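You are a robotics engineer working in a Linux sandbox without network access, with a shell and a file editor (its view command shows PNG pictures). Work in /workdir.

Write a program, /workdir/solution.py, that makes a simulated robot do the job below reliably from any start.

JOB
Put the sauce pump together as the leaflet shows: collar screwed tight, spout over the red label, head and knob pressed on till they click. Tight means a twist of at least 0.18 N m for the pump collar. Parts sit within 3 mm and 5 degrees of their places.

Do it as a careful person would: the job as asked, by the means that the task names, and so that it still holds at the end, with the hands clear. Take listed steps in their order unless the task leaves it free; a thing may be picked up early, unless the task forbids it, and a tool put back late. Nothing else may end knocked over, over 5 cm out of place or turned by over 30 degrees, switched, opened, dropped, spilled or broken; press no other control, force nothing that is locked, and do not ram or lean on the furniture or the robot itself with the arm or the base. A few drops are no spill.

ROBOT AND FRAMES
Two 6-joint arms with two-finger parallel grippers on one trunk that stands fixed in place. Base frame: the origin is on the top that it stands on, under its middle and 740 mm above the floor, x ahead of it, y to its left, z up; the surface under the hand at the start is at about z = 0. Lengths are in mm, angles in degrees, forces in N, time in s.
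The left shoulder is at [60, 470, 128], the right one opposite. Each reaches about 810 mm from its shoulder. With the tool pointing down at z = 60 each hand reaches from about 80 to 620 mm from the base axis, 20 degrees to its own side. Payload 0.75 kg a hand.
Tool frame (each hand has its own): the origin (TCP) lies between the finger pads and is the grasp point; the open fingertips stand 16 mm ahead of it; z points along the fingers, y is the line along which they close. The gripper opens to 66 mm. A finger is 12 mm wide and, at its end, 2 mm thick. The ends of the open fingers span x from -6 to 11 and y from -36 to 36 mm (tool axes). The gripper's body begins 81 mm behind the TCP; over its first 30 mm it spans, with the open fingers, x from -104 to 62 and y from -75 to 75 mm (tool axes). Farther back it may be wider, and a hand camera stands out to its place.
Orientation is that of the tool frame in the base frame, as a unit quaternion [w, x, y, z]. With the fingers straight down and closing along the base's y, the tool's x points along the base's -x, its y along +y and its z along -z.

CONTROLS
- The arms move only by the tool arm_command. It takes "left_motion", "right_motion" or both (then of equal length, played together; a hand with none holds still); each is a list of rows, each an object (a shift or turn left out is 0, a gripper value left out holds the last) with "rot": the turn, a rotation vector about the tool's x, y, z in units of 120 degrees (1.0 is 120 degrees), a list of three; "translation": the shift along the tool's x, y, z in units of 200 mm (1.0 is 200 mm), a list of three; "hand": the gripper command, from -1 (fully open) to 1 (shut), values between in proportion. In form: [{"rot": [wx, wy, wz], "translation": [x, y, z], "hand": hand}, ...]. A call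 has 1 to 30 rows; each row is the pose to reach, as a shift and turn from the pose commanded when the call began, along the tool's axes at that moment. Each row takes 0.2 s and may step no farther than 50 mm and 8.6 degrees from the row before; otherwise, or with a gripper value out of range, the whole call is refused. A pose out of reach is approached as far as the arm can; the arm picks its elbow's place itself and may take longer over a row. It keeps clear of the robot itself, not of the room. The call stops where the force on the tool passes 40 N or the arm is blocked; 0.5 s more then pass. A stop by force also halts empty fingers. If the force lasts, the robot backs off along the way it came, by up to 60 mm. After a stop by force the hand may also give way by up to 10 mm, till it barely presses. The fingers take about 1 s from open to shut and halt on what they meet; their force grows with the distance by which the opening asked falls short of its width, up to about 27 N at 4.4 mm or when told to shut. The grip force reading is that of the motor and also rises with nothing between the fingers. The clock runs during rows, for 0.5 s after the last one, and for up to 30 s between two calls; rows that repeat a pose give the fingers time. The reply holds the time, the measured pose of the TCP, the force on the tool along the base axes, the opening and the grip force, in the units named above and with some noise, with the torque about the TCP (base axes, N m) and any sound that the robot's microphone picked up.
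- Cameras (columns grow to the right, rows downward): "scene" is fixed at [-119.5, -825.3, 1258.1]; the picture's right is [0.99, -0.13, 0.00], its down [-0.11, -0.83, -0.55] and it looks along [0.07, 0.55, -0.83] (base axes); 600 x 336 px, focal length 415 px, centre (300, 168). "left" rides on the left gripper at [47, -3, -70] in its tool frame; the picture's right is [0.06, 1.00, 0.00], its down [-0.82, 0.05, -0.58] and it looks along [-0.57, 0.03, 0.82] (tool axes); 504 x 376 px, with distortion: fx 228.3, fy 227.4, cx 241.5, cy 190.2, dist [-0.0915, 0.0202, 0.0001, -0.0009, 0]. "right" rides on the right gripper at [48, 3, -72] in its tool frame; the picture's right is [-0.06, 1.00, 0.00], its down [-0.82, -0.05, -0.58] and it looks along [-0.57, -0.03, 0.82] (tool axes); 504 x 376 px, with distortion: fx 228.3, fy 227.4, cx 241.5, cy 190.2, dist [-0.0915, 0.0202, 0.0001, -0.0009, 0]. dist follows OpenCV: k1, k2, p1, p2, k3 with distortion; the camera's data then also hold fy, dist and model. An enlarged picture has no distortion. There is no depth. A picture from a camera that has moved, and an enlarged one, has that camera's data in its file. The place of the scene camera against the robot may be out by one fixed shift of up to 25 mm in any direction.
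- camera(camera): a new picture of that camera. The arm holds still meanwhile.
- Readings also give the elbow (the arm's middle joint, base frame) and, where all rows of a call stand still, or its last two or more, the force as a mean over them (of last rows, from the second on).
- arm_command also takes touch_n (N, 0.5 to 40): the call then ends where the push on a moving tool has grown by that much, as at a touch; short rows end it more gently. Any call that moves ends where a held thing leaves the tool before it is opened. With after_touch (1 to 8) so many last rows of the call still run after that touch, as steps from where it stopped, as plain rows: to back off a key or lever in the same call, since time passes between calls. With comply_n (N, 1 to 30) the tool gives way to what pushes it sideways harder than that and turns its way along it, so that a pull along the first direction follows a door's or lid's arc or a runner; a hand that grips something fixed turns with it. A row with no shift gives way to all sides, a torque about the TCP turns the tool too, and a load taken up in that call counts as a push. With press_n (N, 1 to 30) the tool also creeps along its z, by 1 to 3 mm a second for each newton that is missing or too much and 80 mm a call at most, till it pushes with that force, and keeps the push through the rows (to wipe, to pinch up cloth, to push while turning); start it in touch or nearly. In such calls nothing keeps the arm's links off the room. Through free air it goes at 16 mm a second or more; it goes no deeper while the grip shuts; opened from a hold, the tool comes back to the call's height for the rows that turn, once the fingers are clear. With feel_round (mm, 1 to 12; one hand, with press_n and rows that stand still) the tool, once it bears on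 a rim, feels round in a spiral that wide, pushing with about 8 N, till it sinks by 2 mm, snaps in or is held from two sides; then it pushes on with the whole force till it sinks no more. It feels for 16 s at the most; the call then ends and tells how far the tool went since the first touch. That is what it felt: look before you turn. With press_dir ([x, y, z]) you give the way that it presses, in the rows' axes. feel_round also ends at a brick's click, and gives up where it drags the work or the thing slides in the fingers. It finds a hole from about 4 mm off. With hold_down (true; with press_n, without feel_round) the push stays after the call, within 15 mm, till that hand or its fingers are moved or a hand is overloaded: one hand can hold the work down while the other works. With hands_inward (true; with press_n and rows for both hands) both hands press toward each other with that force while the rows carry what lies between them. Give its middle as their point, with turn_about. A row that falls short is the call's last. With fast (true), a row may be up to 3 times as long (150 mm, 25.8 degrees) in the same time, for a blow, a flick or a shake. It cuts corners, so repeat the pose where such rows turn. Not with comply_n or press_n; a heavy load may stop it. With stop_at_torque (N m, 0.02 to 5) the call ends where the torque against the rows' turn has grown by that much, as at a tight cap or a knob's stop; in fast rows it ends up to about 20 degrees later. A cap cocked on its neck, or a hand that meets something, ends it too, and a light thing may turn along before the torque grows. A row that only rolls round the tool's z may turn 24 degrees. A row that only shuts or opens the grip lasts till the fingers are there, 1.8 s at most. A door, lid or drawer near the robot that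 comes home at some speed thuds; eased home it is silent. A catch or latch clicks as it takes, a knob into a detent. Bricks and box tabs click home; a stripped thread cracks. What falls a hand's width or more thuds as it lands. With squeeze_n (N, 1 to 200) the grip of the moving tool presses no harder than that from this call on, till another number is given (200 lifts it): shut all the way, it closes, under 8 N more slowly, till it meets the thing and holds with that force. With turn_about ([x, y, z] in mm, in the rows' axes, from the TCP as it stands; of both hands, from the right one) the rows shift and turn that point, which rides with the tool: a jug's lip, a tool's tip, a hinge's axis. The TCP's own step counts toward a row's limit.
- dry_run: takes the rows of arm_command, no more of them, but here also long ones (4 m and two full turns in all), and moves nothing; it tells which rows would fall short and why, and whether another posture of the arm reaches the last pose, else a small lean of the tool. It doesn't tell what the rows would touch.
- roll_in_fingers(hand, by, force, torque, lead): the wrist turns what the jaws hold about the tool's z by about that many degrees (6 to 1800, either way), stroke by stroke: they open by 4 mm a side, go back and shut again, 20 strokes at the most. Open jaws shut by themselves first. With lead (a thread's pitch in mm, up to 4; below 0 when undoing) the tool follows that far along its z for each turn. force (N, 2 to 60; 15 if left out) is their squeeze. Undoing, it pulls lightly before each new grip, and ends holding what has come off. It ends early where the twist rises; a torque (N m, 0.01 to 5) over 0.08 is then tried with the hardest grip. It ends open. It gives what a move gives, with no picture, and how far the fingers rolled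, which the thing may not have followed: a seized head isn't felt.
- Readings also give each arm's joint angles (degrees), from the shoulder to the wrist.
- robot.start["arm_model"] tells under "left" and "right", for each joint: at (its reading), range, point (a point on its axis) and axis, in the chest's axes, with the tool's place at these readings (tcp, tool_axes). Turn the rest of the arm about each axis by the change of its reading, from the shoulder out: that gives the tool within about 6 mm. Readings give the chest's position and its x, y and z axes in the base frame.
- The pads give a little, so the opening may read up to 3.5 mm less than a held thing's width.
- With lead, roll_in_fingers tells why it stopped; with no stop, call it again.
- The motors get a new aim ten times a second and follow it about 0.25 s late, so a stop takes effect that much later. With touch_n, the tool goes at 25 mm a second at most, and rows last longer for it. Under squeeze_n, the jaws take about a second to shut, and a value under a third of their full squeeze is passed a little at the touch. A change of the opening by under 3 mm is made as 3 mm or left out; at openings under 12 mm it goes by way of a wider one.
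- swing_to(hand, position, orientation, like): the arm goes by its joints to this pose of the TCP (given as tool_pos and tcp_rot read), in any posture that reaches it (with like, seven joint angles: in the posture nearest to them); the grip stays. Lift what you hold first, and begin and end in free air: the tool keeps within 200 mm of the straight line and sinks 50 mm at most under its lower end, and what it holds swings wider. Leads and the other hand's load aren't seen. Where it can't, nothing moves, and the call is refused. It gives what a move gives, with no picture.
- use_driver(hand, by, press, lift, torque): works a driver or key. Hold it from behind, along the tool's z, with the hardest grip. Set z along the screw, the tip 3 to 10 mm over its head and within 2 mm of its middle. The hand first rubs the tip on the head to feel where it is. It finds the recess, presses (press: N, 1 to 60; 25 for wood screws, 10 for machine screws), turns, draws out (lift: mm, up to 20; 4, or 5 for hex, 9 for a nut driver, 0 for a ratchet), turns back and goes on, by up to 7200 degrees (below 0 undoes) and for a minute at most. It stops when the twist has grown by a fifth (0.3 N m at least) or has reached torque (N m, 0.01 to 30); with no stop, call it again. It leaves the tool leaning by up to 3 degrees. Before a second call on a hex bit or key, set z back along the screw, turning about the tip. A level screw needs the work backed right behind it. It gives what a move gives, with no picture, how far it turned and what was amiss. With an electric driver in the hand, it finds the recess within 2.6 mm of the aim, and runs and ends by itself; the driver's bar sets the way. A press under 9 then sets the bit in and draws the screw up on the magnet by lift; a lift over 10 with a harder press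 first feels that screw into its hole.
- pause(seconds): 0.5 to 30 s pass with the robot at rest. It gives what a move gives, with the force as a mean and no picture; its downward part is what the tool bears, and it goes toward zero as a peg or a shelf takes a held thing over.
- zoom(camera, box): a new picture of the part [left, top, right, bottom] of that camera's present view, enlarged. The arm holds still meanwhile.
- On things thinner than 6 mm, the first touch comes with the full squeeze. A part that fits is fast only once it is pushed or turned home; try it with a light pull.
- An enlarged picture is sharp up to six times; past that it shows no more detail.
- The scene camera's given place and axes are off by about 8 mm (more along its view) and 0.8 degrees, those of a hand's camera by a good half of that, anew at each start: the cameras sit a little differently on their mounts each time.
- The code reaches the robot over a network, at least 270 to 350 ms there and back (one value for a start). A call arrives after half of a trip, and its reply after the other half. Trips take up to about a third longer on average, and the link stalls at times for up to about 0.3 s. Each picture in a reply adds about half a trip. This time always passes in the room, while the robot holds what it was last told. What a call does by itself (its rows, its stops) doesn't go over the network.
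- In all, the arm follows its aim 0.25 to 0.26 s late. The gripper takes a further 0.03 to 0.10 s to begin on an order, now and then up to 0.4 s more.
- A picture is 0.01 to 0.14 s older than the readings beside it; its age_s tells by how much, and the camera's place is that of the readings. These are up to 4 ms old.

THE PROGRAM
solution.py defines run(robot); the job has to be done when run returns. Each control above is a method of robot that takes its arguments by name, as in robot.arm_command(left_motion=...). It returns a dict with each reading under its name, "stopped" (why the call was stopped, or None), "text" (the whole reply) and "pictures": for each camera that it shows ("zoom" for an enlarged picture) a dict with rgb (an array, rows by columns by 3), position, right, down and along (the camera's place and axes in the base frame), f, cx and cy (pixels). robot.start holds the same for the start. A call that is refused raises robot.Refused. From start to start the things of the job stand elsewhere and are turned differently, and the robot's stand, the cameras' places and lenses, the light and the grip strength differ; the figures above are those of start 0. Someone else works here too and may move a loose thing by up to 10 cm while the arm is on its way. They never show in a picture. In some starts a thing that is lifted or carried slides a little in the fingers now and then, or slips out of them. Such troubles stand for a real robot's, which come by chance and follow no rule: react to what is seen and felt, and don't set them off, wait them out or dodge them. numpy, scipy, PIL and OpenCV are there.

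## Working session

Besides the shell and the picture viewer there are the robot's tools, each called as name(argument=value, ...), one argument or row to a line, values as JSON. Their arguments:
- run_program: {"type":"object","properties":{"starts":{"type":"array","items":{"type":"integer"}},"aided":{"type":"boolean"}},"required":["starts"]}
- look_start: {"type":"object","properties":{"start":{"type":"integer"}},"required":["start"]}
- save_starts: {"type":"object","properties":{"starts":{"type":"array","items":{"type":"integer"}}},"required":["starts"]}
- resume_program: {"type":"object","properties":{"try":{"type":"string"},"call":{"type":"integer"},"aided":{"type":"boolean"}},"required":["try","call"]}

Start 0 reads:
clock: 0.0
left_tool_pos: [401.0, 398.0, 252.3]
left_tcp_rot: [-0.01, 0.0, 1.0, 0.002]
left_ft_force: [0.5, -0.1, -0.6]
left_wrist_torque: [0.02, 0.02, -0.01]
left_finger_gap: 66.0
left_gripper_force: 0.0
left_joint angles: [11.9, -1.2, 0.0, 86.9, 0.0, 95.5, 11.9]
left_elbow: [112.1, 458.9, 429.0]
right_tool_pos: [286.6, -23.6, 250.0]
right_tcp_rot: [-0.006, -0.004, 1.0, -0.01]
right_ft_force: [-0.5, -0.9, -0.2]
right_wrist_torque: [0.04, -0.05, 0.01]
right_finger_gap: 66.0
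right_gripper_force: 0.1
right_joint angles: [63.0, 37.9, 0.0, 28.2, 0.1, 115.2, 62.6]
right_elbow: [165.2, -264.0, 328.2]
chest position: [-0.1, 0.0, 128.0]
chest axes: [[1.0, -0.0002, 0.0], [0.0002, 1.0, 0.0], [0.0, 0.0, 1.0]]
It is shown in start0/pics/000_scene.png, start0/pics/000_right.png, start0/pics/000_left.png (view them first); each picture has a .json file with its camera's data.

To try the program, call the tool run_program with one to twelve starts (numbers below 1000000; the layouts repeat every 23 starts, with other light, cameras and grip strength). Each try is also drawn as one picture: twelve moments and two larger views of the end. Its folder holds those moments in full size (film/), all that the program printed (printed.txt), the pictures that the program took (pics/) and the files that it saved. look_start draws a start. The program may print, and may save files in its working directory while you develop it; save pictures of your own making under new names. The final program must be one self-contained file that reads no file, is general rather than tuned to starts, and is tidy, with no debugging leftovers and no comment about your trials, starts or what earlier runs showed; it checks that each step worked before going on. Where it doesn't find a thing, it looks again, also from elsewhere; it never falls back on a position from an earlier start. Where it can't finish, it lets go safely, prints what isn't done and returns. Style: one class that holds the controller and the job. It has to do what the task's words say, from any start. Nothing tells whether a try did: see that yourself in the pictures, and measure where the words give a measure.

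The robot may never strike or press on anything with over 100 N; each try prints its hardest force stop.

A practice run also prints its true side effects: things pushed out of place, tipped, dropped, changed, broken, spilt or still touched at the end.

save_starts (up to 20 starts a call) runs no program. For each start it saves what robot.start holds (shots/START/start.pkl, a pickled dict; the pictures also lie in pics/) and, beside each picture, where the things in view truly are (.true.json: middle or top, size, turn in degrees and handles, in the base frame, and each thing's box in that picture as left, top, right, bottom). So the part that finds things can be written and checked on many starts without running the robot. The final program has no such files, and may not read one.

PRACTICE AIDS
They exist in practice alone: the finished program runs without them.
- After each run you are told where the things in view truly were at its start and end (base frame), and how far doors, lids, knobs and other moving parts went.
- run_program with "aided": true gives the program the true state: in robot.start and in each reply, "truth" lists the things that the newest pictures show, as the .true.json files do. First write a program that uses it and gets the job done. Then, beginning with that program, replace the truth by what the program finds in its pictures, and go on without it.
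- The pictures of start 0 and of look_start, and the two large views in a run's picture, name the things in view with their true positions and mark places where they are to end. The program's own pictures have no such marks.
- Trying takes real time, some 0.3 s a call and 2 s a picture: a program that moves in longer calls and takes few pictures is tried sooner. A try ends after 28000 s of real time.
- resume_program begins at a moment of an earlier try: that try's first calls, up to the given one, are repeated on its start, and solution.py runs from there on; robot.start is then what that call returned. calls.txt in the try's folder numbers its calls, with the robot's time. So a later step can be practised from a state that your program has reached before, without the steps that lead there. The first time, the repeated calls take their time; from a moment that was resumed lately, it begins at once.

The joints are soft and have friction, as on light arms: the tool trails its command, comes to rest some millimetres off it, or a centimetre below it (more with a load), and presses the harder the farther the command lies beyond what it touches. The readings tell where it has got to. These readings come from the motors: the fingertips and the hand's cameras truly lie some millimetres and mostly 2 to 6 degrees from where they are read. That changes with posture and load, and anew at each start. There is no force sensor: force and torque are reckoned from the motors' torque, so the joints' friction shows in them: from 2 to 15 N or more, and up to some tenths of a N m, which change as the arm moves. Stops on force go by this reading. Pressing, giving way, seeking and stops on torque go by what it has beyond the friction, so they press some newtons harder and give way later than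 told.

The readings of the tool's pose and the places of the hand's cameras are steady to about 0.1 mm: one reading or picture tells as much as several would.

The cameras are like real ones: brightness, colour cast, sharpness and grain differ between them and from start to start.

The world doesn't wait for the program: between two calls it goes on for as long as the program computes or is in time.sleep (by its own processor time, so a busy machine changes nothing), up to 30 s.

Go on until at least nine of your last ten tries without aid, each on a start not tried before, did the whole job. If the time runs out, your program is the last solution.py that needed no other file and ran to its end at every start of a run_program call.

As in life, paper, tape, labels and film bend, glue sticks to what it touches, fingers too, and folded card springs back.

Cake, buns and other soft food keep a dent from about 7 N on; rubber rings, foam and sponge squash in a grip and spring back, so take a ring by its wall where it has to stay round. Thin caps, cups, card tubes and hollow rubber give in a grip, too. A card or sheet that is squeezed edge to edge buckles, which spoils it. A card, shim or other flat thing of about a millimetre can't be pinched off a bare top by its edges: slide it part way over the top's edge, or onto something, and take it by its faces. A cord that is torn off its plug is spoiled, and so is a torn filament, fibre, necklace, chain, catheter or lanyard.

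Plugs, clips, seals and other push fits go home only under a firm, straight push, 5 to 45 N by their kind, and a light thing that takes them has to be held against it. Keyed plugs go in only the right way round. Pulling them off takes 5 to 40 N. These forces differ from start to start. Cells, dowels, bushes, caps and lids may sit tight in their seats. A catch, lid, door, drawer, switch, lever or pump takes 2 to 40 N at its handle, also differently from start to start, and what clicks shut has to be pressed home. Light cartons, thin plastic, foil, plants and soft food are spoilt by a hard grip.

```bash
cd /workdir; ls -laR . | head -50; cat start0/pics/*.json; nproc; free -g; python3 -c "import sys; print(sys.version)"; pip list 2>/dev/null
```

```text
.:
total 16
drwxr-xr-x  4 agent agent 4096 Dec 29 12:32 .
drwxr-xr-x 22 root  root  4096 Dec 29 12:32 ..
drwxr-xr-x  2 agent agent 4096 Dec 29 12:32 pics
drwxr-xr-x  3 agent agent 4096 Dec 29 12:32 start0

./pics:
total 8
drwxr-xr-x 2 agent agent 4096 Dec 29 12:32 .
drwxr-xr-x 4 agent agent 4096 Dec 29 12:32 ..

./start0:
total 12
drwxr-xr-x 3 agent agent 4096 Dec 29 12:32 .
drwxr-xr-x 4 agent agent 4096 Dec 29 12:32 ..
drwxr-xr-x 2 agent agent 4096 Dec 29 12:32 pics

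./start0/pics:
total 916
drwxr-xr-x 2 agent agent   4096 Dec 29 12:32 .
drwxr-xr-x 3 agent agent   4096 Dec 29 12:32 ..
-rw-r--r-- 1 agent agent    274 Jan  1  1970 000_left.json
-rw-r--r-- 1 agent agent 265149 Jan  1  1970 000_left.png
-rw-r--r-- 1 agent agent    275 Jan  1  1970 000_right.json
-rw-r--r-- 1 agent agent 259214 Jan  1  1970 000_right.png
-rw-r--r-- 1 agent agent    198 Jan  1  1970 000_scene.json
-rw-r--r-- 1 agent agent 385312 Jan  1  1970 000_scene.png
{"position": [356.6, 394.2, 323.8], "right": [-0.0584, 0.9983, 0.0045], "down": [0.8276, 0.0459, 0.5595], "along": [0.5583, 0.0364, -0.8289], "f": 228.3, "cx": 241.5, "cy": 190.2, "fy": 227.4, "dist": [-0.0915, 0.0202, 0.0001, -0.0009, 0], "model": "radial", "age_s": 0.052}{"position": [239.9, -20.3, 322.3], "right": [0.0533, 0.9983, -0.0212], "down": [0.8237, -0.0319, 0.5661], "along": [0.5645, -0.0477, -0.824], "f": 228.3, "cx": 241.5, "cy": 190.2, "fy": 227.4, "dist": [-0.0915, 0.0202, 0.0001, -0.0009, 0], "model": "radial", "age_s": 0.038}{"position": [-119.5, -825.3, 1258.1], "right": [0.9914, -0.1312, 0.0], "down": [-0.1094, -0.8265, -0.5523], "along": [0.0724, 0.5475, -0.8337], "f": 415.0, "cx": 300.0, "cy": 168.0, "age_s": 0.039}2
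               total        used        free      shared  buff/cache   available
Mem:               3           0           3           0           0           3
Swap:              0           0           0
3.13.15 (main, Aug  5 2026, 12:25:43) [GCC 15.3.0]
```

View /workdir/start0/pics/000_scene.png

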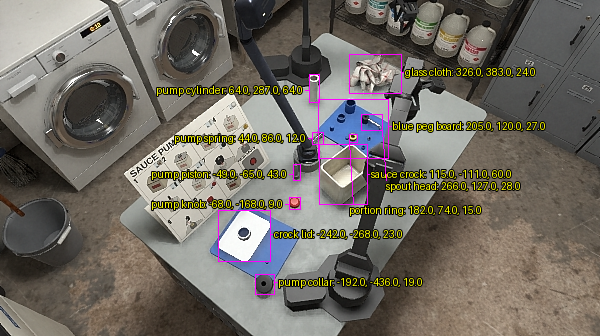

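View /workdir/start0/pics/000_right.png

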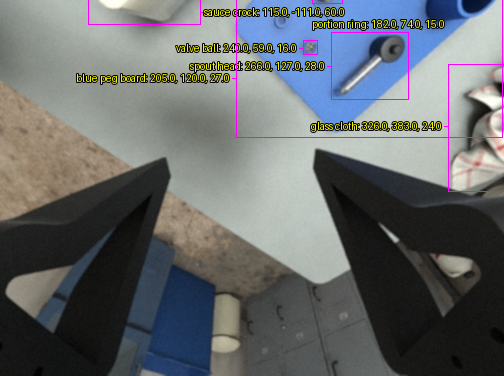

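View /workdir/start0/pics/000_left.png

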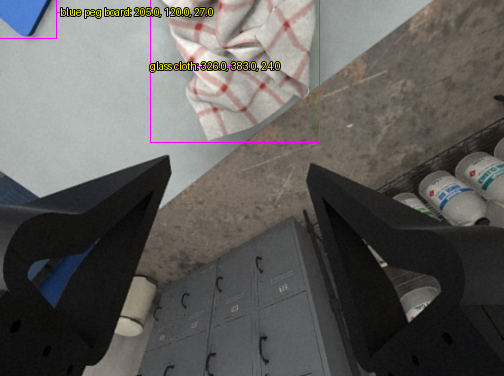

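save_starts(
  starts=[0,1,2,3,4,5,6,7,8,9,10,11,12,13,14,15,16,17,18,19],
)

```text
shots/0: start.pkl, pics/000_scene.true.json, pics/000_right.true.json, pics/000_left.true.json
shots/1: start.pkl, pics/000_scene.true.json, pics/000_right.true.json, pics/000_left.true.json
shots/2: start.pkl, pics/000_scene.true.json, pics/000_right.true.json, pics/000_left.true.json
shots/3: start.pkl, pics/000_scene.true.json, pics/000_right.true.json, pics/000_left.true.json
shots/4: start.pkl, pics/000_scene.true.json, pics/000_right.true.json, pics/000_left.true.json
shots/5: start.pkl, pics/000_scene.true.json, pics/000_right.true.json, pics/000_left.true.json
shots/6: start.pkl, pics/000_scene.true.json, pics/000_right.true.json, pics/000_left.true.json
shots/7: start.pkl, pics/000_scene.true.json, pics/000_right.true.json, pics/000_left.true.json
shots/8: start.pkl, pics/000_scene.true.json, pics/000_right.true.json, pics/000_left.true.json
shots/9: start.pkl, pics/000_scene.true.json, pics/000_right.true.json, pics/000_left.true.json
shots/10: start.pkl, pics/000_scene.true.json, pics/000_right.true.json, pics/000_left.true.json
shots/11: start.pkl, pics/000_scene.true.json, pics/000_right.true.json, pics/000_left.true.json
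shots/12: start.pkl, pics/000_scene.true.json, pics/000_right.true.json, pics/000_left.true.json
shots/13: start.pkl, pics/000_scene.true.json, pics/000_right.true.json, pics/000_left.true.json
shots/14: start.pkl, pics/000_scene.true.json, pics/000_right.true.json, pics/000_left.true.json
shots/15: start.pkl, pics/000_scene.true.json, pics/000_right.true.json, pics/000_left.true.json
shots/16: start.pkl, pics/000_scene.true.json, pics/000_right.true.json, pics/000_left.true.json
shots/17: start.pkl, pics/000_scene.true.json, pics/000_right.true.json, pics/000_left.true.json
shots/18: start.pkl, pics/000_scene.true.json, pics/000_right.true.json, pics/000_left.true.json
shots/19: start.pkl, pics/000_scene.true.json, pics/000_right.true.json, pics/000_left.true.json
```

look_start(
  start=1,
)

```text
clock: 0.0
left_tool_pos: [383.2, 427.1, 295.0]
left_tcp_rot: [-0.01, 0.0, 1.0, 0.002]
left_ft_force: [1.1, 0.2, -0.4]
left_wrist_torque: [0.0, 0.0, 0.01]
left_finger_gap: 66.1
left_gripper_force: 0.1
left_joint angles: [7.6, -4.3, 0.0, 82.2, -0.1, 103.3, 7.6]
left_elbow: [96.9, 464.8, 431.9]
right_tool_pos: [300.3, -470.1, 324.6]
right_tcp_rot: [-0.008, 0.001, 1.0, 0.001]
right_ft_force: [0.4, 0.0, -0.5]
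right_wrist_torque: [0.0, 0.02, 0.01]
right_finger_gap: 66.1
right_gripper_force: 0.1
right_joint angles: [-0.1, -19.1, 0.0, 91.0, 0.1, 109.0, 0.0]
right_elbow: [17.9, -470.0, 431.4]
chest position: [0.1, -0.1, 128.0]
chest axes: [[1.0, 0.0, 0.0], [0.0, 1.0, 0.0], [0.0, 0.0, 1.0]]
pictures: runs/002_start1/pics/000_scene.png, runs/002_start1/pics/000_right.png, runs/002_start1/pics/000_left.png
```

```bash
cd /workdir; ls shots/0 shots/0/pics; cat shots/0/pics/000_scene.true.json; echo; python3 -c "
import pickle
d=pickle.load(open('shots/0/start.pkl','rb'))
for k,v in d.items():
    if k=='pictures':
        for c,p in v.items(): print(c,{a:(b.shape if hasattr(b,'shape') else b) for a,b in p.items()})
    else: print(k,v)
"; python3 -c "
import numpy, scipy, cv2, PIL; print(numpy.__version__, scipy.__version__, cv2.__version__, PIL.__version__)"; python3 -c "import matplotlib"
```

```text
shots/0:
pics
start.pkl

shots/0/pics:
000_left.json
000_left.png
000_left.true.json
000_right.json
000_right.png
000_right.true.json
000_scene.json
000_scene.png
000_scene.true.json
{"time_s": 0.0, "things": [{"name": "sauce crock", "centre": [115.0, -111.0, 60.0], "size": [150.0, 112.0, 120.0], "yaw": -146.0, "tilt": 0, "foot_top_z": [0.0, 120.0], "box": [319, 144, 367, 204]}, {"name": "crock lid", "centre": [-242.0, -268.0, 23.0], "size": [154.0, 116.0, 29.0], "yaw": 54.0, "tilt": 0, "foot_top_z": [8.0, 37.0], "box": [218, 210, 270, 261]}, {"name": "pump cylinder", "centre": [64.0, 287.0, 64.0], "size": [39.0, 39.0, 128.0], "yaw": -42.0, "tilt": 0, "foot_top_z": [0.0, 128.0], "box": [309, 74, 319, 102]}, {"name": "valve ball", "centre": [240.0, 59.0, 16.0], "size": [15.0, 15.0, 15.0], "yaw": 145.0, "tilt": 0, "foot_top_z": [8.0, 23.0]}, {"name": "pump spring", "centre": [44.0, 86.0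, 12.0], "size": [24.0, 24.0, 62.0], "yaw": 130.0, "tilt": 90, "foot_top_z": [-4.0, 28.0], "box": [312, 132, 323, 144]}, {"name": "pump piston", "centre": [-49.0, -65.0, 43.0], "size": [25.0, 25.0, 86.0], "yaw": -88.0, "tilt": 0, "foot_top_z": [0.0, 86.0], "box": [293, 164, 300, 180]}, {"name": "portion ring", "centre": [182.0, 74.0, 15.0], "size": [28.0, 28.0, 14.0], "yaw": 129.0, "tilt": 0, "foot_top_z": [8.0, 22.0], "box": [349, 134, 357, 142]}, {"name": "pump collar", "centre": [-192.0, -436.0, 19.0], "size": [54.0, 54.0, 26.0], "yaw": 31.0, "tilt": 12, "foot_top_z": [-2.0, 40.0], "box": [255, 274, 274, 294]}, {"name": "spout head", "centre": [266.0, 127.0, 28.0], "size": [28.0, 89.0, 39.0], "yaw": 45.0, "tilt": 0, "foot_top_z": [8.0, 47.0], "box": [361, 114, 382, 130]}, {"name": "pump knob", "centre": [-68.0, -168.0, 9.0], "size": [38.0, 38.0, 18.0], "yaw": -164.0, "tilt": 0, "foot_top_z": [0.0, 18.0], "box": [289, 197, 300, 209]}, {"name": "glass cloth", "centre": [326.0, 383.0, 24.0], "corners": [[228.0, 377.0, 1.0], [303.0, 286.0, 13.0], [478.0, 349.0, 2.0], [399.0, 477.0, 7.0]], "top_z": 79.0, "own_corners": [[303.0, 286.0, 13.0], [243.0, 407.0, 1.0], [336.0, 401.0, 58.0], [478.0, 349.0, 2.0]], "lies_open": 0.25, "box": [349, 54, 401, 93]}, {"name": "blue peg board", "centre": [205.0, 120.0, 27.0], "size": [200.0, 230.0, 54.0], "yaw": 45.0, "tilt": 0, "foot_top_z": [0.0, 54.0], "box": [318, 99, 388, 158]}]}
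stopped None
text clock: 0.0
left_tool_pos: [401.0, 398.0, 252.3]
left_tcp_rot: [-0.01, 0.0, 1.0, 0.002]
left_ft_force: [0.5, -0.1, -0.6]
left_wrist_torque: [0.02, 0.02, -0.01]
left_finger_gap: 66.0
left_gripper_force: 0.0
left_joint angles: [11.9, -1.2, 0.0, 86.9, 0.0, 95.5, 11.9]
left_elbow: [112.1, 458.9, 429.0]
right_tool_pos: [286.6, -23.6, 250.0]
right_tcp_rot: [-0.006, -0.004, 1.0, -0.01]
right_ft_force: [-0.5, -0.9, -0.2]
right_wrist_torque: [0.04, -0.05, 0.01]
right_finger_gap: 66.0
right_gripper_force: 0.1
right_joint angles: [63.0, 37.9, 0.0, 28.2, 0.1, 115.2, 62.6]
right_elbow: [165.2, -264.0, 328.2]
chest position: [-0.1, 0.0, 128.0]
chest axes: [[1.0, -0.0002, 0.0], [0.0002, 1.0, 0.0], [0.0, 0.0, 1.0]]
clock 0.0
left_tool_pos [401.0, 398.0, 252.3]
left_tcp_rot [-0.01, 0.0, 1.0, 0.002]
left_ft_force [0.5, -0.1, -0.6]
left_wrist_torque [0.02, 0.02, -0.01]
left_finger_gap 66.0
left_gripper_force 0.0
left_joint angles [11.9, -1.2, 0.0, 86.9, 0.0, 95.5, 11.9]
left_elbow [112.1, 458.9, 429.0]
right_tool_pos [286.6, -23.6, 250.0]
right_tcp_rot [-0.006, -0.004, 1.0, -0.01]
right_ft_force [-0.5, -0.9, -0.2]
right_wrist_torque [0.04, -0.05, 0.01]
right_finger_gap 66.0
right_gripper_force 0.1
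right_joint angles [63.0, 37.9, 0.0, 28.2, 0.1, 115.2, 62.6]
right_elbow [165.2, -264.0, 328.2]
chest position [-0.1, 0.0, 128.0]
chest axes [[1.0, -0.0002, 0.0], [0.0002, 1.0, 0.0], [0.0, 0.0, 1.0]]
scene {'position': (3,), 'right': (3,), 'down': (3,), 'along': (3,), 'f': 415.0, 'cx': 300.0, 'cy': 168.0, 'age_s': 0.039, 'rgb': (336, 600, 3)}
right {'position': (3,), 'right': (3,), 'down': (3,), 'along': (3,), 'f': 228.3, 'cx': 241.5, 'cy': 190.2, 'fy': 227.4, 'dist': (5,), 'model': 'radial', 'age_s': 0.038, 'rgb': (376, 504, 3)}
left {'position': (3,), 'right': (3,), 'down': (3,), 'along': (3,), 'f': 228.3, 'cx': 241.5, 'cy': 190.2, 'fy': 227.4, 'dist': (5,), 'model': 'radial', 'age_s': 0.052, 'rgb': (376, 504, 3)}
arm_model {'left': {'at': [11.89, -1.23, 0.0, 86.87, 0.03, 95.5, 11.85], 'range': [[-175.0, 175.0], [-104.0, 70.0], [0.0, 0.0], [2.0, 178.0], [-175.0, 175.0], [-105.0, 126.0], [-175.0, 175.0]], 'point': [[60.0, 470.0, -48.0], [60.0, 470.0, 0.0], [60.0, 470.0, 0.0], [111.9, 459.1, 301.2], [307.1, 418.0, 316.4], [404.7, 397.4, 324.0], [402.6, 397.8, 219.3]], 'axis': [[0.0, 0.0, -1.0], [0.2061, 0.9785, 0.0], [0.0, 0.0, 0.0], [0.2061, 0.9785, 0.0], [-0.9757, 0.2055, -0.076], [0.2061, 0.9785, -0.0006], [0.0196, -0.0036, 0.9998]], 'slides': [False, False, False, False, False, False, False], 'tcp': [400.8, 398.1, 124.3], 'tool_axes': [[-0.9998, -0.0001, 0.0188], [0.0, 1.0, 0.0036], [-0.0188, 0.0036, -0.9998]]}, 'right': {'at': [63.05, 37.87, 0.0, 28.24, 0.1, 115.24, 62.6], 'range': [[-175.0, 175.0], [-104.0, 70.0], [0.0, 0.0], [2.0, 178.0], [-175.0, 175.0], [-105.0, 126.0], [-175.0, 175.0]], 'point': [[60.0, -470.0, -48.0], [60.0, -470.0, 0.0], [60.0, -470.0, 0.0], [164.8, -263.9, 200.3], [247.6, -100.9, 281.3], [289.1, -19.4, 321.8], [287.8, -21.5, 217.1]], 'axis':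 [[0.0, 0.0, 1.0], [-0.8914, 0.4532, 0.0], [0.0, 0.0, 0.0], [-0.8914, 0.4532, 0.0], [0.4144, 0.815, 0.405], [-0.8917, 0.4526, 0.0017], [-0.0121, -0.0202, -0.9997]], 'slides': [False, False, False, False, False, False, False], 'tcp': [286.7, -23.5, 122.1], 'tool_axes': [[-0.9999, -0.0078, 0.0115], [-0.008, 0.9998, -0.0201], [-0.0113, -0.0202, -0.9997]]}}
2.3.5 1.16.1 4.12.0 12.3.0Traceback (most recent call last):
  File "<string>", line 1, in <module>
    import matplotlib
ModuleNotFoundError: No module named 'matplotlib'
```

View /workdir/runs/002_start1/pics/000_scene.png

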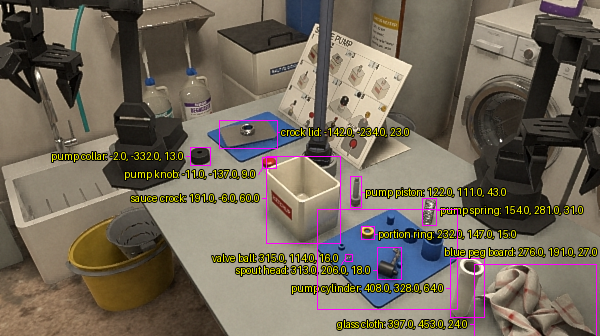

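save_starts(
  starts=[20,21,22,23,24,25,26,27,28,29,30,31,32,33,34,35,36,37,38,39],
)

```text
shots/20: start.pkl, pics/000_scene.true.json, pics/000_right.true.json, pics/000_left.true.json
shots/21: start.pkl, pics/000_scene.true.json, pics/000_right.true.json, pics/000_left.true.json
shots/22: start.pkl, pics/000_scene.true.json, pics/000_right.true.json, pics/000_left.true.json
shots/23: start.pkl, pics/000_scene.true.json, pics/000_right.true.json, pics/000_left.true.json
shots/24: start.pkl, pics/000_scene.true.json, pics/000_right.true.json, pics/000_left.true.json
shots/25: start.pkl, pics/000_scene.true.json, pics/000_right.true.json, pics/000_left.true.json
shots/26: start.pkl, pics/000_scene.true.json, pics/000_right.true.json, pics/000_left.true.json
shots/27: start.pkl, pics/000_scene.true.json, pics/000_right.true.json, pics/000_left.true.json
shots/28: start.pkl, pics/000_scene.true.json, pics/000_right.true.json, pics/000_left.true.json
shots/29: start.pkl, pics/000_scene.true.json, pics/000_right.true.json, pics/000_left.true.json
shots/30: start.pkl, pics/000_scene.true.json, pics/000_right.true.json, pics/000_left.true.json
shots/31: start.pkl, pics/000_scene.true.json, pics/000_right.true.json, pics/000_left.true.json
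shots/32: start.pkl, pics/000_scene.true.json, pics/000_right.true.json, pics/000_left.true.json
shots/33: start.pkl, pics/000_scene.true.json, pics/000_right.true.json, pics/000_left.true.json
shots/34: start.pkl, pics/000_scene.true.json, pics/000_right.true.json, pics/000_left.true.json
shots/35: start.pkl, pics/000_scene.true.json, pics/000_right.true.json, pics/000_left.true.json
shots/36: start.pkl, pics/000_scene.true.json, pics/000_right.true.json, pics/000_left.true.json
shots/37: start.pkl, pics/000_scene.true.json, pics/000_right.true.json, pics/000_left.true.json
shots/38: start.pkl, pics/000_scene.true.json, pics/000_right.true.json, pics/000_left.true.json
shots/39: start.pkl, pics/000_scene.true.json, pics/000_right.true.json, pics/000_left.true.json
```

```bash
cd /workdir; mkdir -p tmp; cat > tools_mont.py <<'E'
import sys,cv2,numpy as np
def mont(files,out,cols=3,w=None,labels=None):
    ims=[cv2.imread(f) if isinstance(f,str) else f for f in files]
    if w: ims=[cv2.resize(i,(w,int(i.shape[0]*w/i.shape[1])),interpolation=cv2.INTER_AREA if w<i.shape[1] else cv2.INTER_CUBIC) for i in ims]
    H=max(i.shape[0] for i in ims);W=max(i.shape[1] for i in ims)
    rows=(len(ims)+cols-1)//cols
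    M=np.zeros((rows*H,cols*W,3),np.uint8)
    for k,i in enumerate(ims):
        r,c=divmod(k,cols); i=i.copy()
        l=labels[k] if labels else (files[k][-30:] if isinstance(files[k],str) else '')
        cv2.putText(i,l,(3,14),0,0.45,(0,0,0),3);cv2.putText(i,l,(3,14),0,0.45,(0,255,255),1)
        M[r*H:r*H+i.shape[0],c*W:c*W+i.shape[1]]=i
    cv2.imwrite(out,M)
if __name__=='__main__':
    mont(sys.argv[4:],sys.argv[1],int(sys.argv[2]),int(sys.argv[3]) or None)
E
python3 tools_mont.py tmp/m1.png 3 0 $(for i in $(seq 0 11); do echo shots/$i/pics/000_scene.png; done)
python3 tools_mont.py tmp/m2.png 3 0 $(for i in $(seq 12 23); do echo shots/$i/pics/000_scene.png; done)
python3 - <<'E'
import json,pickle
for s in range(0,25):
    d=pickle.load(open(f'shots/{s}/start.pkl','rb'))
    p=d['pictures']['scene']
    print(s,p['position'],p['along'],p['f'],p['rgb'].shape,d['chest position'],d['arm_model']['left']['point'][1],d['left_tool_pos'],d['right_tool_pos'])
E
```

```text
0 [-119.5 -825.3 1258.1] [ 0.0724  0.5475 -0.8337] 415.0 (336, 600, 3) [-0.1, 0.0, 128.0] [60.0, 470.0, 0.0] [401.0, 398.0, 252.3] [286.6, -23.6, 250.0]
1 [1013.6  154.1  722.7] [-0.8013 -0.1502 -0.5792] 460.2 (336, 600, 3) [0.1, -0.1, 128.0] [60.0, 470.0, 0.0] [383.2, 427.1, 295.0] [300.3, -470.1, 324.6]
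2 [ 798.6 -141.2  905.2] [-0.6894  0.102  -0.7171] 453.3 (336, 600, 3) [0.0, 0.0, 127.9] [60.0, 470.0, 0.0] [276.9, 389.4, 334.0] [300.2, -470.0, 324.1]
3 [ -78.7 -643.6  958.3] [ 0.1614  0.5167 -0.8408] 438.6 (336, 600, 3) [0.1, -0.0, 127.8] [60.0, 470.0, 0.0] [268.4, 108.2, 295.8] [327.9, -130.4, 250.2]
4 [1005.7 -106.6  659.9] [-0.8514  0.0843 -0.5177] 433.3 (336, 600, 3) [-0.1, 0.1, 127.9] [60.0, 470.0, 0.0] [366.0, 420.6, 251.6] [300.5, -469.5, 324.3]
5 [834.4 -13.5 966.5] [-0.672   0.0124 -0.7405] 443.2 (336, 600, 3) [-0.1, 0.1, 128.0] [60.0, 470.0, 0.0] [397.9, 451.5, 272.0] [300.5, -469.8, 324.4]
6 [858.1 -40.8 840.4] [-0.7005 -0.0465 -0.7121] 461.6 (336, 600, 3) [0.1, -0.1, 127.9] [60.0, 470.0, 0.0] [307.8, 324.0, 289.5] [396.5, -469.0, 282.3]
7 [888.3 -22.9 877.2] [-0.7203 -0.0416 -0.6925] 461.6 (336, 600, 3) [-0.1, 0.2, 127.9] [60.0, 470.0, 0.0] [250.3, 336.2, 380.2] [300.3, -470.1, 324.2]
8 [ -79.7 -849.1 1207.9] [ 0.1572  0.5914 -0.7909] 461.6 (336, 600, 3) [-0.1, 0.0, 128.0] [60.0, 470.0, 0.0] [251.4, 377.0, 311.9] [300.1, -469.6, 324.2]
9 [813.8 233.5 919.8] [-0.5636 -0.2071 -0.7996] 361.2 (336, 600, 3) [-0.1, -0.1, 128.1] [60.0, 470.0, 0.0] [370.9, 468.8, 287.2] [300.6, -470.0, 324.8]
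10 [931.6 160.6 649.4] [-0.8174 -0.2004 -0.5401] 442.0 (336, 600, 3) [-0.0, -0.0, 128.0] [60.0, 470.0, 0.0] [286.1, 385.0, 320.0] [300.3, -470.3, 324.3]
11 [867.2 -39.1 888.9] [-0.7016  0.0039 -0.7125] 458.0 (336, 600, 3) [-0.1, -0.1, 128.0] [60.0, 470.0, 0.0] [311.8, 369.1, 304.0] [300.4, -470.2, 324.5]
12 [910.4 189.  846. ] [-0.7072 -0.1802 -0.6837] 461.6 (336, 600, 3) [0.0, -0.2, 128.2] [60.0, 470.0, 0.0] [356.5, 455.0, 278.2] [300.3, -470.4, 324.3]
13 [1008.3  -85.9  777.2] [-0.8026  0.0553 -0.5939] 461.6 (336, 600, 3) [-0.0, 0.2, 128.1] [60.0, 470.0, 0.0] [381.7, 398.6, 252.4] [300.5, -469.8, 324.6]
14 [1031.2   15.3 1211.1] [-0.6217 -0.0281 -0.7827] 461.6 (336, 600, 3) [0.0, -0.0, 128.1] [60.0, 470.0, 0.0] [262.0, 326.6, 367.5] [300.0, -469.8, 324.3]
15 [789.7 296.7 889.1] [-0.5539 -0.3963 -0.7322] 441.7 (336, 600, 3) [0.1, -0.0, 128.1] [60.0, 470.0, 0.0] [322.2, 440.9, 339.3] [300.6, -470.0, 324.5]
16 [709.4 182.9 911.5] [-0.5663 -0.2375 -0.7892] 428.3 (336, 600, 3) [-0.0, 0.1, 128.1] [60.0, 470.0, 0.0] [293.9, 389.0, 302.0] [300.4, -469.8, 324.4]
17 [   3.5 -626.5  958.4] [ 0.0156  0.5448 -0.8384] 380.1 (336, 600, 3) [-0.1, -0.2, 128.0] [60.0, 470.0, 0.0] [332.3, 333.6, 305.6] [286.2, -19.6, 249.7]
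18 [1237.1   73.  1034.6] [-0.77   -0.048  -0.6362] 461.6 (336, 600, 3) [-0.1, -0.0, 128.1] [60.0, 470.0, 0.0] [366.9, 473.1, 297.6] [300.5, -469.6, 324.6]
19 [733.2 115.3 941.6] [-0.5301 -0.136  -0.837 ] 345.1 (336, 600, 3) [0.1, 0.0, 128.0] [60.0, 470.0, 0.0] [272.6, 399.5, 343.2] [300.3, -470.0, 324.7]
20 [894.7  83.3 918. ] [-0.627  -0.1332 -0.7676] 392.4 (336, 600, 3) [-0.0, -0.0, 128.1] [60.0, 470.0, 0.0] [282.3, 309.8, 331.4] [300.3, -469.3, 324.3]
21 [699.9  44.6 943.4] [-0.585  -0.1119 -0.8033] 449.5 (336, 600, 3) [-0.2, 0.1, 128.1] [60.0, 470.0, 0.0] [352.9, 384.7, 252.2] [300.7, -469.6, 324.6]
22 [733.2   5.8 826.8] [-0.6739 -0.0011 -0.7388] 424.7 (336, 600, 3) [0.0, -0.3, 128.2] [60.0, 470.0, 0.0] [345.8, 236.0, 250.4] [288.2, -16.2, 249.0]
23 [ 781.3 -101.4  922. ] [-0.6943  0.0484 -0.7181] 461.6 (336, 600, 3) [-0.2, -0.1, 128.1] [60.0, 470.0, 0.0] [318.7, 351.3, 311.5] [300.3, -469.4, 324.5]
24 [792.9   8.2 959.2] [-0.5884 -0.0633 -0.8061] 389.8 (336, 600, 3) [-0.1, -0.1, 128.1] [60.0, 470.0, 0.0] [250.8, 335.9, 380.3] [300.4, -470.3, 324.5]
```

View /workdir/tmp/m1.png

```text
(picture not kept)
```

View /workdir/tmp/m2.png

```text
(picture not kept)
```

```bash
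cd /workdir; python3 - <<'E'
import json,glob
names=['sauce crock','crock lid','pump cylinder','valve ball','pump spring','pump piston','portion ring','pump collar','spout head','pump knob','blue peg board']
T={}
for s in range(40):
    T[s]={}
    for c in ['scene','left','right']:
        for t in json.load(open(f'shots/{s}/pics/000_{c}.true.json'))['things']:
            T[s].setdefault(t['name'],t)
print(set(n for s in T for n in T[s]))
for n in names:
    print('==',n, set(tuple(T[s][n]['size']) for s in T if n in T[s]))
    print('; '.join(f"{s}:{[int(v) for v in T[s][n]['centre']]} y{int(T[s][n]['yaw'])} t{T[s][n]['tilt']}".replace(', ',',') if n in T[s] else f'{s}:-' for s in list(range(26))))
E
cat > solution.py <<'E'
def run(robot):
    p=robot.start['pictures']['scene']
    for box in ([120,90,200,170],[190,90,270,170],[140,150,220,240],[200,140,280,220],[115,85,275,245]):
        r=robot.zoom(camera='scene',box=box)
        print(r['text'])
        print({k:(v.shape if hasattr(v,'shape') and k=='rgb' else v) for k,v in r['pictures']['zoom'].items()})
E
```

```text
{'sauce crock', 'spout head', 'blue peg board', 'pump collar', 'pump knob', 'crock lid', 'pump piston', 'pump cylinder', 'valve ball', 'glass cloth', 'portion ring', 'pump spring'}
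== sauce crock {(150.0, 112.0, 120.0)}
0:[115,-111,60] y-146 t0; 1:[191,-6,60] y45 t0; 2:[179,-17,60] y67 t0; 3:[88,-110,60] y50 t0; 4:[188,54,60] y57 t0; 5:[188,-9,60] y61 t0; 6:[150,52,60] y41 t0; 7:[162,-28,60] y136 t0; 8:[195,2,60] y52 t0; 9:[172,32,60] y39 t0; 10:[159,30,60] y48 t0; 11:[165,71,60] y40 t0; 12:[185,7,60] y45 t0; 13:[161,3,60] y46 t0; 14:[214,76,60] y23 t0; 15:[185,-41,60] y-132 t0; 16:[166,11,60] y45 t0; 17:[90,-115,60] y139 t0; 18:[168,12,60] y37 t0; 19:[202,56,60] y47 t0; 20:[231,35,60] y25 t0; 21:[179,6,60] y46 t0; 22:[100,-66,60] y44 t0; 23:[115,-111,60] y-146 t0; 24:[191,-6,60] y45 t0; 25:[179,-17,60] y67 t0
== crock lid {(154.0, 116.0, 29.0)}
0:[-242,-268,23] y54 t0; 1:[-142,-234,23] y122 t0; 2:[-107,-191,23] y40 t0; 3:[-206,-235,23] y43 t0; 4:[-138,-178,23] y30 t0; 5:[-173,-214,23] y62 t0; 6:[-129,-205,23] y53 t0; 7:[-159,-221,23] y67 t0; 8:[-138,-167,23] y50 t0; 9:[-117,-191,23] y29 t0; 10:[-161,-201,23] y61 t0; 11:[-144,-184,23] y46 t0; 12:[-132,-192,23] y10 t0; 13:[-157,-174,23] y52 t0; 14:[-93,-177,23] y57 t0; 15:[-162,-203,23] y51 t0; 16:[-154,-201,23] y16 t0; 17:[-240,-296,23] y54 t0; 18:[-131,-147,23] y44 t0; 19:[-124,-195,23] y26 t0; 20:[-83,-153,23] y47 t0; 21:[-151,-176,23] y48 t0; 22:[-223,-258,23] y45 t0; 23:[-242,-268,23] y54 t0; 24:[-142,-234,23] y122 t0; 25:[-107,-191,23] y40 t0
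== pump cylinder {(39.0, 39.0, 128.0)}
0:[64,287,64] y-42 t0; 1:[408,328,64] y47 t0; 2:[166,172,72] y157 t0; 3:[320,-52,64] y-15 t0; 4:[139,305,64] y-82 t0; 5:[91,51,64] y-133 t0; 6:[117,360,64] y-116 t0; 7:[49,205,64] y164 t0; 8:[223,256,72] y-7 t0; 9:[474,247,64] y-4 t0; 10:[80,297,64] y-159 t0; 11:[382,362,64] y-32 t0; 12:[364,10,17] y-133 t88; 13:[368,314,64] y-85 t0; 14:[401,397,64] y-165 t0; 15:[27,128,64] y135 t0; 16:[80,265,64] y-103 t0; 17:[286,178,72] y-64 t0; 18:[75,131,64] y42 t0; 19:[423,230,72] y53 t0; 20:[116,220,64] y130 t0; 21:[90,350,64] y65 t0; 22:[250,265,64] y95 t0; 23:[64,287,64] y-42 t0; 24:[408,328,64] y47 t0; 25:[166,172,72] y157 t0
== valve ball {(15.0, 15.0, 15.0)}
0:[240,59,16] y145 t0; 1:[315,114,16] y-8 t0; 2:[299,117,16] y-1 t0; 3:[212,25,23] y45 t0; 4:[284,182,16] y111 t0; 5:[332,125,16] y-96 t0; 6:[330,155,16] y140 t0; 7:[320,126,16] y-167 t0; 8:[318,132,23] y45 t0; 9:-; 10:[283,96,23] y45 t0; 11:[318,132,23] y45 t0; 12:[360,158,16] y-148 t33; 13:[295,132,16] y-75 t0; 14:[298,219,26] y-38 t0; 15:[359,129,16] y64 t175; 16:[283,96,23] y45 t0; 17:[231,56,16] y-80 t0; 18:[305,157,16] y31 t0; 19:[315,151,16] y64 t0; 20:[372,190,16] y140 t0; 21:[298,90,23] y47 t0; 22:[212,25,23] y45 t0; 23:[240,59,16] y145 t0; 24:[315,114,16] y-8 t0; 25:[299,117,16] y-1 t0
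== pump spring {(24.0, 24.0, 62.0)}
0:[44,86,12] y130 t90; 1:[154,281,31] y1 t0; 2:[26,258,31] y-117 t0; 3:[46,70,31] y8 t0; 4:[179,412,31] y25 t0; 5:[40,80,31] y-16 t0; 6:[340,46,31] y-175 t0; 7:[327,356,12] y-42 t90; 8:[99,51,31] y-34 t0; 9:[242,384,31] y-60 t0; 10:[78,168,31] y156 t0; 11:[100,243,31] y116 t0; 12:[375,318,31] y-34 t0; 13:[327,30,12] y-136 t90; 14:[377,93,31] y149 t0; 15:[92,94,31] y26 t0; 16:[96,-114,31] y100 t0; 17:[96,227,12] y-134 t90; 18:[240,110,12] y-47 t90; 19:[323,360,39] y163 t0; 20:[161,171,31] y1 t0; 21:[181,-146,31] y131 t0; 22:[299,-19,31] y64 t0; 23:[44,86,12] y130 t90; 24:[154,281,31] y1 t0; 25:[26,258,31] y-117 t0
== pump piston {(25.0, 25.0, 86.0)}
0:[-49,-65,43] y-88 t0; 1:[122,111,43] y-141 t0; 2:[175,371,43] y51 t0; 3:[188,347,43] y-176 t0; 4:[245,-74,43] y-143 t0; 5:[127,105,10] y-55 t97; 6:[387,284,51] y111 t0; 7:[49,100,43] y54 t0; 8:[67,91,43] y-28 t0; 9:[112,226,43] y127 t0; 10:[235,312,51] y19 t0; 11:[42,290,43] y104 t0; 12:[63,108,43] y-158 t0; 13:[94,103,43] y-170 t0; 14:[210,358,43] y-26 t0; 15:[300,8,43] y-123 t0; 16:[68,135,43] y166 t0; 17:[146,-18,43] y110 t0; 18:[405,87,43] y159 t0; 19:[50,79,43] y-45 t0; 20:[471,373,10] y-35 t97; 21:[73,249,43] y-105 t0; 22:[61,297,43] y-48 t0; 23:[-49,-65,43] y-88 t0; 24:[122,111,43] y-141 t0; 25:[175,371,43] y51 t0
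== portion ring {(28.0, 28.0, 14.0)}
0:[182,74,15] y129 t0; 1:[232,147,15] y45 t0; 2:[232,147,15] y45 t0; 3:[235,63,15] y-108 t0; 4:[358,148,15] y90 t0; 5:[232,147,15] y45 t0; 6:[267,182,15] y45 t0; 7:[245,148,15] y48 t0; 8:[267,182,15] y45 t0; 9:[267,182,15] y45 t0; 10:[305,147,15] y-67 t0; 11:[348,157,15] y-40 t0; 12:[239,144,15] y43 t0; 13:[232,147,15] y45 t0; 14:[401,200,15] y138 t0; 15:[320,153,15] y132 t0; 16:[232,147,15] y45 t0; 17:[163,82,15] y45 t0; 18:[267,182,15] y45 t0; 19:[281,179,15] y42 t0; 20:[303,218,15] y45 t0; 21:[245,139,15] y47 t0; 22:[178,59,15] y-132 t0; 23:[182,74,15] y129 t0; 24:[232,147,15] y45 t0; 25:[232,147,15] y45 t0
== pump collar {(54.0, 54.0, 26.0)}
0:[-192,-436,19] y31 t12; 1:[-2,-332,13] y169 t0; 2:[-173,-410,13] y113 t0; 3:[-78,-319,21] y109 t0; 4:[129,-90,13] y-59 t0; 5:[120,-136,13] y21 t0; 6:[223,-51,13] y-101 t0; 7:[-10,-156,18] y105 t11; 8:[-105,-349,18] y95 t10; 9:[-33,-277,21] y-8 t0; 10:[63,-123,13] y35 t0; 11:[12,-218,21] y-114 t0; 12:[117,-321,13] y27 t0; 13:[100,-331,13] y128 t0; 14:[44,-291,18] y152 t10; 15:[107,-176,13] y108 t0; 16:[-200,-354,21] y90 t0; 17:[-134,-368,21] y-61 t0; 18:[50,-143,13] y-50 t0; 19:[220,-135,13] y105 t0; 20:[-48,-340,18] y112 t10; 21:[23,-209,19] y68 t13; 22:[-68,-304,21] y-68 t0; 23:[-192,-436,19] y31 t12; 24:[-2,-332,13] y169 t0; 25:[-173,-410,13] y113 t0
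== spout head {(28.0, 89.0, 39.0)}
0:[266,127,28] y45 t0; 1:[313,206,18] y161 t90; 2:[297,188,23] y-118 t90; 3:[266,127,28] y45 t0; 4:[259,215,18] y38 t90; 5:[297,222,18] y-96 t90; 6:[372,233,28] y45 t0; 7:[336,223,18] y88 t90; 8:[369,232,18] y-173 t90; 9:[335,226,18] y83 t90; 10:[284,253,18] y60 t90; 11:[372,233,28] y45 t0; 12:[346,190,28] y43 t0; 13:[346,187,18] y10 t90; 14:[408,268,28] y45 t0; 15:[291,226,18] y36 t90; 16:[326,180,18] y-3 t90; 17:[230,144,18] y-34 t90; 18:[283,249,18] y35 t90; 19:[360,197,18] y-61 t90; 20:[342,267,18] y5 t90; 21:[321,194,18] y45 t90; 22:[247,134,18] y147 t90; 23:[266,127,28] y45 t0; 24:[313,206,18] y161 t90; 25:[297,188,23] y-118 t90
== pump knob {(38.0, 38.0, 18.0)}
0:[-68,-168,9] y-164 t0; 1:[-11,-137,9] y49 t0; 2:[243,-140,9] y170 t0; 3:[-64,-146,9] y10 t0; 4:[-94,-344,14] y-96 t21; 5:[-103,-373,14] y-150 t21; 6:[-103,-340,17] y-35 t0; 7:[-89,-344,17] y95 t0; 8:[16,-107,9] y-40 t0; 9:[178,-154,9] y-139 t0; 10:[-53,-239,17] y-29 t0; 11:[-106,-336,17] y-153 t0; 12:[272,-155,9] y-118 t0; 13:[-107,-312,17] y19 t0; 14:[103,-341,9] y35 t0; 15:[-159,-379,9] y-8 t0; 16:[120,-179,9] y14 t0; 17:[-69,-203,9] y-128 t0; 18:[-17,-316,9] y149 t0; 19:[136,-67,9] y-61 t0; 20:[77,72,9] y-82 t0; 21:[-90,-336,17] y-141 t0; 22:-; 23:[-68,-168,9] y-164 t0; 24:[-11,-137,9] y49 t0; 25:[243,-140,9] y170 t0
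== blue peg board {(200.0, 230.0, 54.0)}
0:[205,120,27] y45 t0; 1:[276,191,27] y45 t0; 2:[276,191,27] y45 t0; 3:[205,120,27] y45 t0; 4:[311,226,27] y45 t0; 5:[276,191,27] y45 t0; 6:[311,226,27] y45 t0; 7:[287,194,27] y48 t0; 8:[311,226,27] y45 t0; 9:[311,226,27] y45 t0; 10:[276,191,27] y45 t0; 11:[311,226,27] y45 t0; 12:[284,186,27] y43 t0; 13:[276,191,27] y45 t0; 14:[346,262,27] y45 t0; 15:[276,191,27] y45 t0; 16:[276,191,27] y45 t0; 17:[208,126,27] y45 t0; 18:[311,226,27] y45 t0; 19:[327,221,27] y42 t0; 20:[346,262,27] y45 t0; 21:[287,184,27] y47 t0; 22:[205,120,27] y45 t0; 23:[205,120,27] y45 t0; 24:[276,191,27] y45 t0; 25:[276,191,27] y45 t0
```

run_program(
  starts=[0],
)

```text
start 0: the program ran to its end; ended at 2 s after 5 calls; force stops 0; side effects: none; picture: runs/004_start0/film.png
truly, at the start (base frame, mm): sauce crock middle [115.0, -111.0, 60.0], turned -146.0 degrees; crock lid middle [-242.0, -268.0, 23.0], turned 54.0 degrees; pump cylinder middle [64.0, 287.0, 64.0], turned -42.0 degrees; valve ball middle [240.0, 59.0, 16.0], turned 145.0 degrees; pump spring middle [44.0, 86.0, 12.0], turned 130.0 degrees; pump piston middle [-49.0, -65.0, 43.0], turned -88.0 degrees; portion ring middle [182.0, 74.0, 15.0], turned 129.0 degrees; pump collar middle [-192.0, -436.0, 19.0], turned 31.0 degrees; spout head middle [266.0, 127.0, 28.0], turned 45.0 degrees; pump knob middle [-68.0, -168.0, 9.0], turned -164.0 degrees; glass cloth middle [326.0, 383.0, 24.0], its own corners [[303.0, 286.0, 13.0], [243.0, 407.0, 1.0], [336.0, 401.0, 58.0], [478.0, 349.0, 2.0]], 25% lying open; blue peg board middle [205.0, 120.0, 27.0], turned 45.0 degrees
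truly, at the end (base frame, mm): sauce crock middle [115.0, -111.0, 60.0], turned -146.0 degrees; crock lid middle [-242.0, -268.0, 23.0], turned 54.0 degrees; pump cylinder middle [64.0, 287.0, 64.0], turned -42.0 degrees; valve ball middle [240.0, 59.0, 16.0], turned 145.0 degrees; pump spring middle [44.0, 86.0, 12.0], turned 130.0 degrees; pump piston middle [-49.0, -65.0, 43.0], turned -88.0 degrees; portion ring middle [182.0, 74.0, 15.0], turned 129.0 degrees; pump collar middle [-192.0, -436.0, 19.0], turned 31.0 degrees; spout head middle [266.0, 127.0, 28.0], turned 45.0 degrees; pump knob middle [-68.0, -168.0, 9.0], turned -164.0 degrees; glass cloth middle [326.0, 383.0, 24.0], its own corners [[303.0, 286.0, 13.0], [243.0, 407.0, 1.0], [336.0, 401.0, 58.0], [478.0, 349.0, 2.0]], 25% lying open; blue peg board middle [205.0, 120.0, 27.0], turned 45.0 degrees
4.20 times; it has an f, cx and cy of its own
{'position': array([-119.5, -825.3, 1258.1]), 'right': array([ 0.9914, -0.1312,  0.    ]), 'down': array([-0.1094, -0.8265, -0.5523]), 'along': array([ 0.0724,  0.5475, -0.8337]), 'f': 1742.9, 'cx': 888.0, 'cy': 327.6, 'age_s': 0.052, 'rgb': (336, 600, 3)}
4.20 times; it has an f, cx and cy of its own
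{'position': array([-119.5, -825.3, 1258.1]), 'right': array([ 0.9914, -0.1312,  0.    ]), 'down': array([-0.1094, -0.8265, -0.5523]), 'along': array([ 0.0724,  0.5475, -0.8337]), 'f': 1742.9, 'cx': 594.0, 'cy': 327.6, 'age_s': 0.044, 'rgb': (336, 600, 3)}
3.73 times; it has an f, cx and cy of its own
{'position': array([-119.5, -825.3, 1258.1]), 'right': array([ 0.9914, -0.1312,  0.    ]), 'down': array([-0.1094, -0.8265, -0.5523]), 'along': array([ 0.0724,  0.5475, -0.8337]), 'f': 1549.3, 'cx': 748.0, 'cy': 67.2, 'age_s': 0.036, 'rgb': (336, 600, 3)}
4.20 times; it has an f, cx and cy of its own
{'position': array([-119.5, -825.3, 1258.1]), 'right': array([ 0.9914, -0.1312,  0.    ]), 'down': array([-0.1094, -0.8265, -0.5523]), 'along': array([ 0.0724,  0.5475, -0.8337]), 'f': 1742.9, 'cx': 552.0, 'cy': 117.6, 'age_s': 0.048, 'rgb': (336, 600, 3)}
2.10 times; it has an f, cx and cy of its own
{'position': array([-119.5, -825.3, 1258.1]), 'right': array([ 0.9914, -0.1312,  0.    ]), 'down': array([-0.1094, -0.8265, -0.5523]), 'along': array([ 0.0724,  0.5475, -0.8337]), 'f': 871.5, 'cx': 520.5, 'cy': 174.3, 'age_s': 0.027, 'rgb': (336, 600, 3)}
```

```bash
cd /workdir; ls runs/004_start0 runs/004_start0/pics; python3 tools_mont.py tmp/m1.png 2 900 $(ls runs/004_start0/pics/*zoom*.png | head -4)
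```

```text
runs/004_start0:
calls.txt
film
film.png
pics
printed.txt
solution.py

runs/004_start0/pics:
000_left.json
000_left.png
000_right.json
000_right.png
000_scene.json
000_scene.png
001_zoom.json
001_zoom.png
002_zoom.json
002_zoom.png
003_zoom.json
003_zoom.png
004_zoom.json
004_zoom.png
005_zoom.json
005_zoom.png
```

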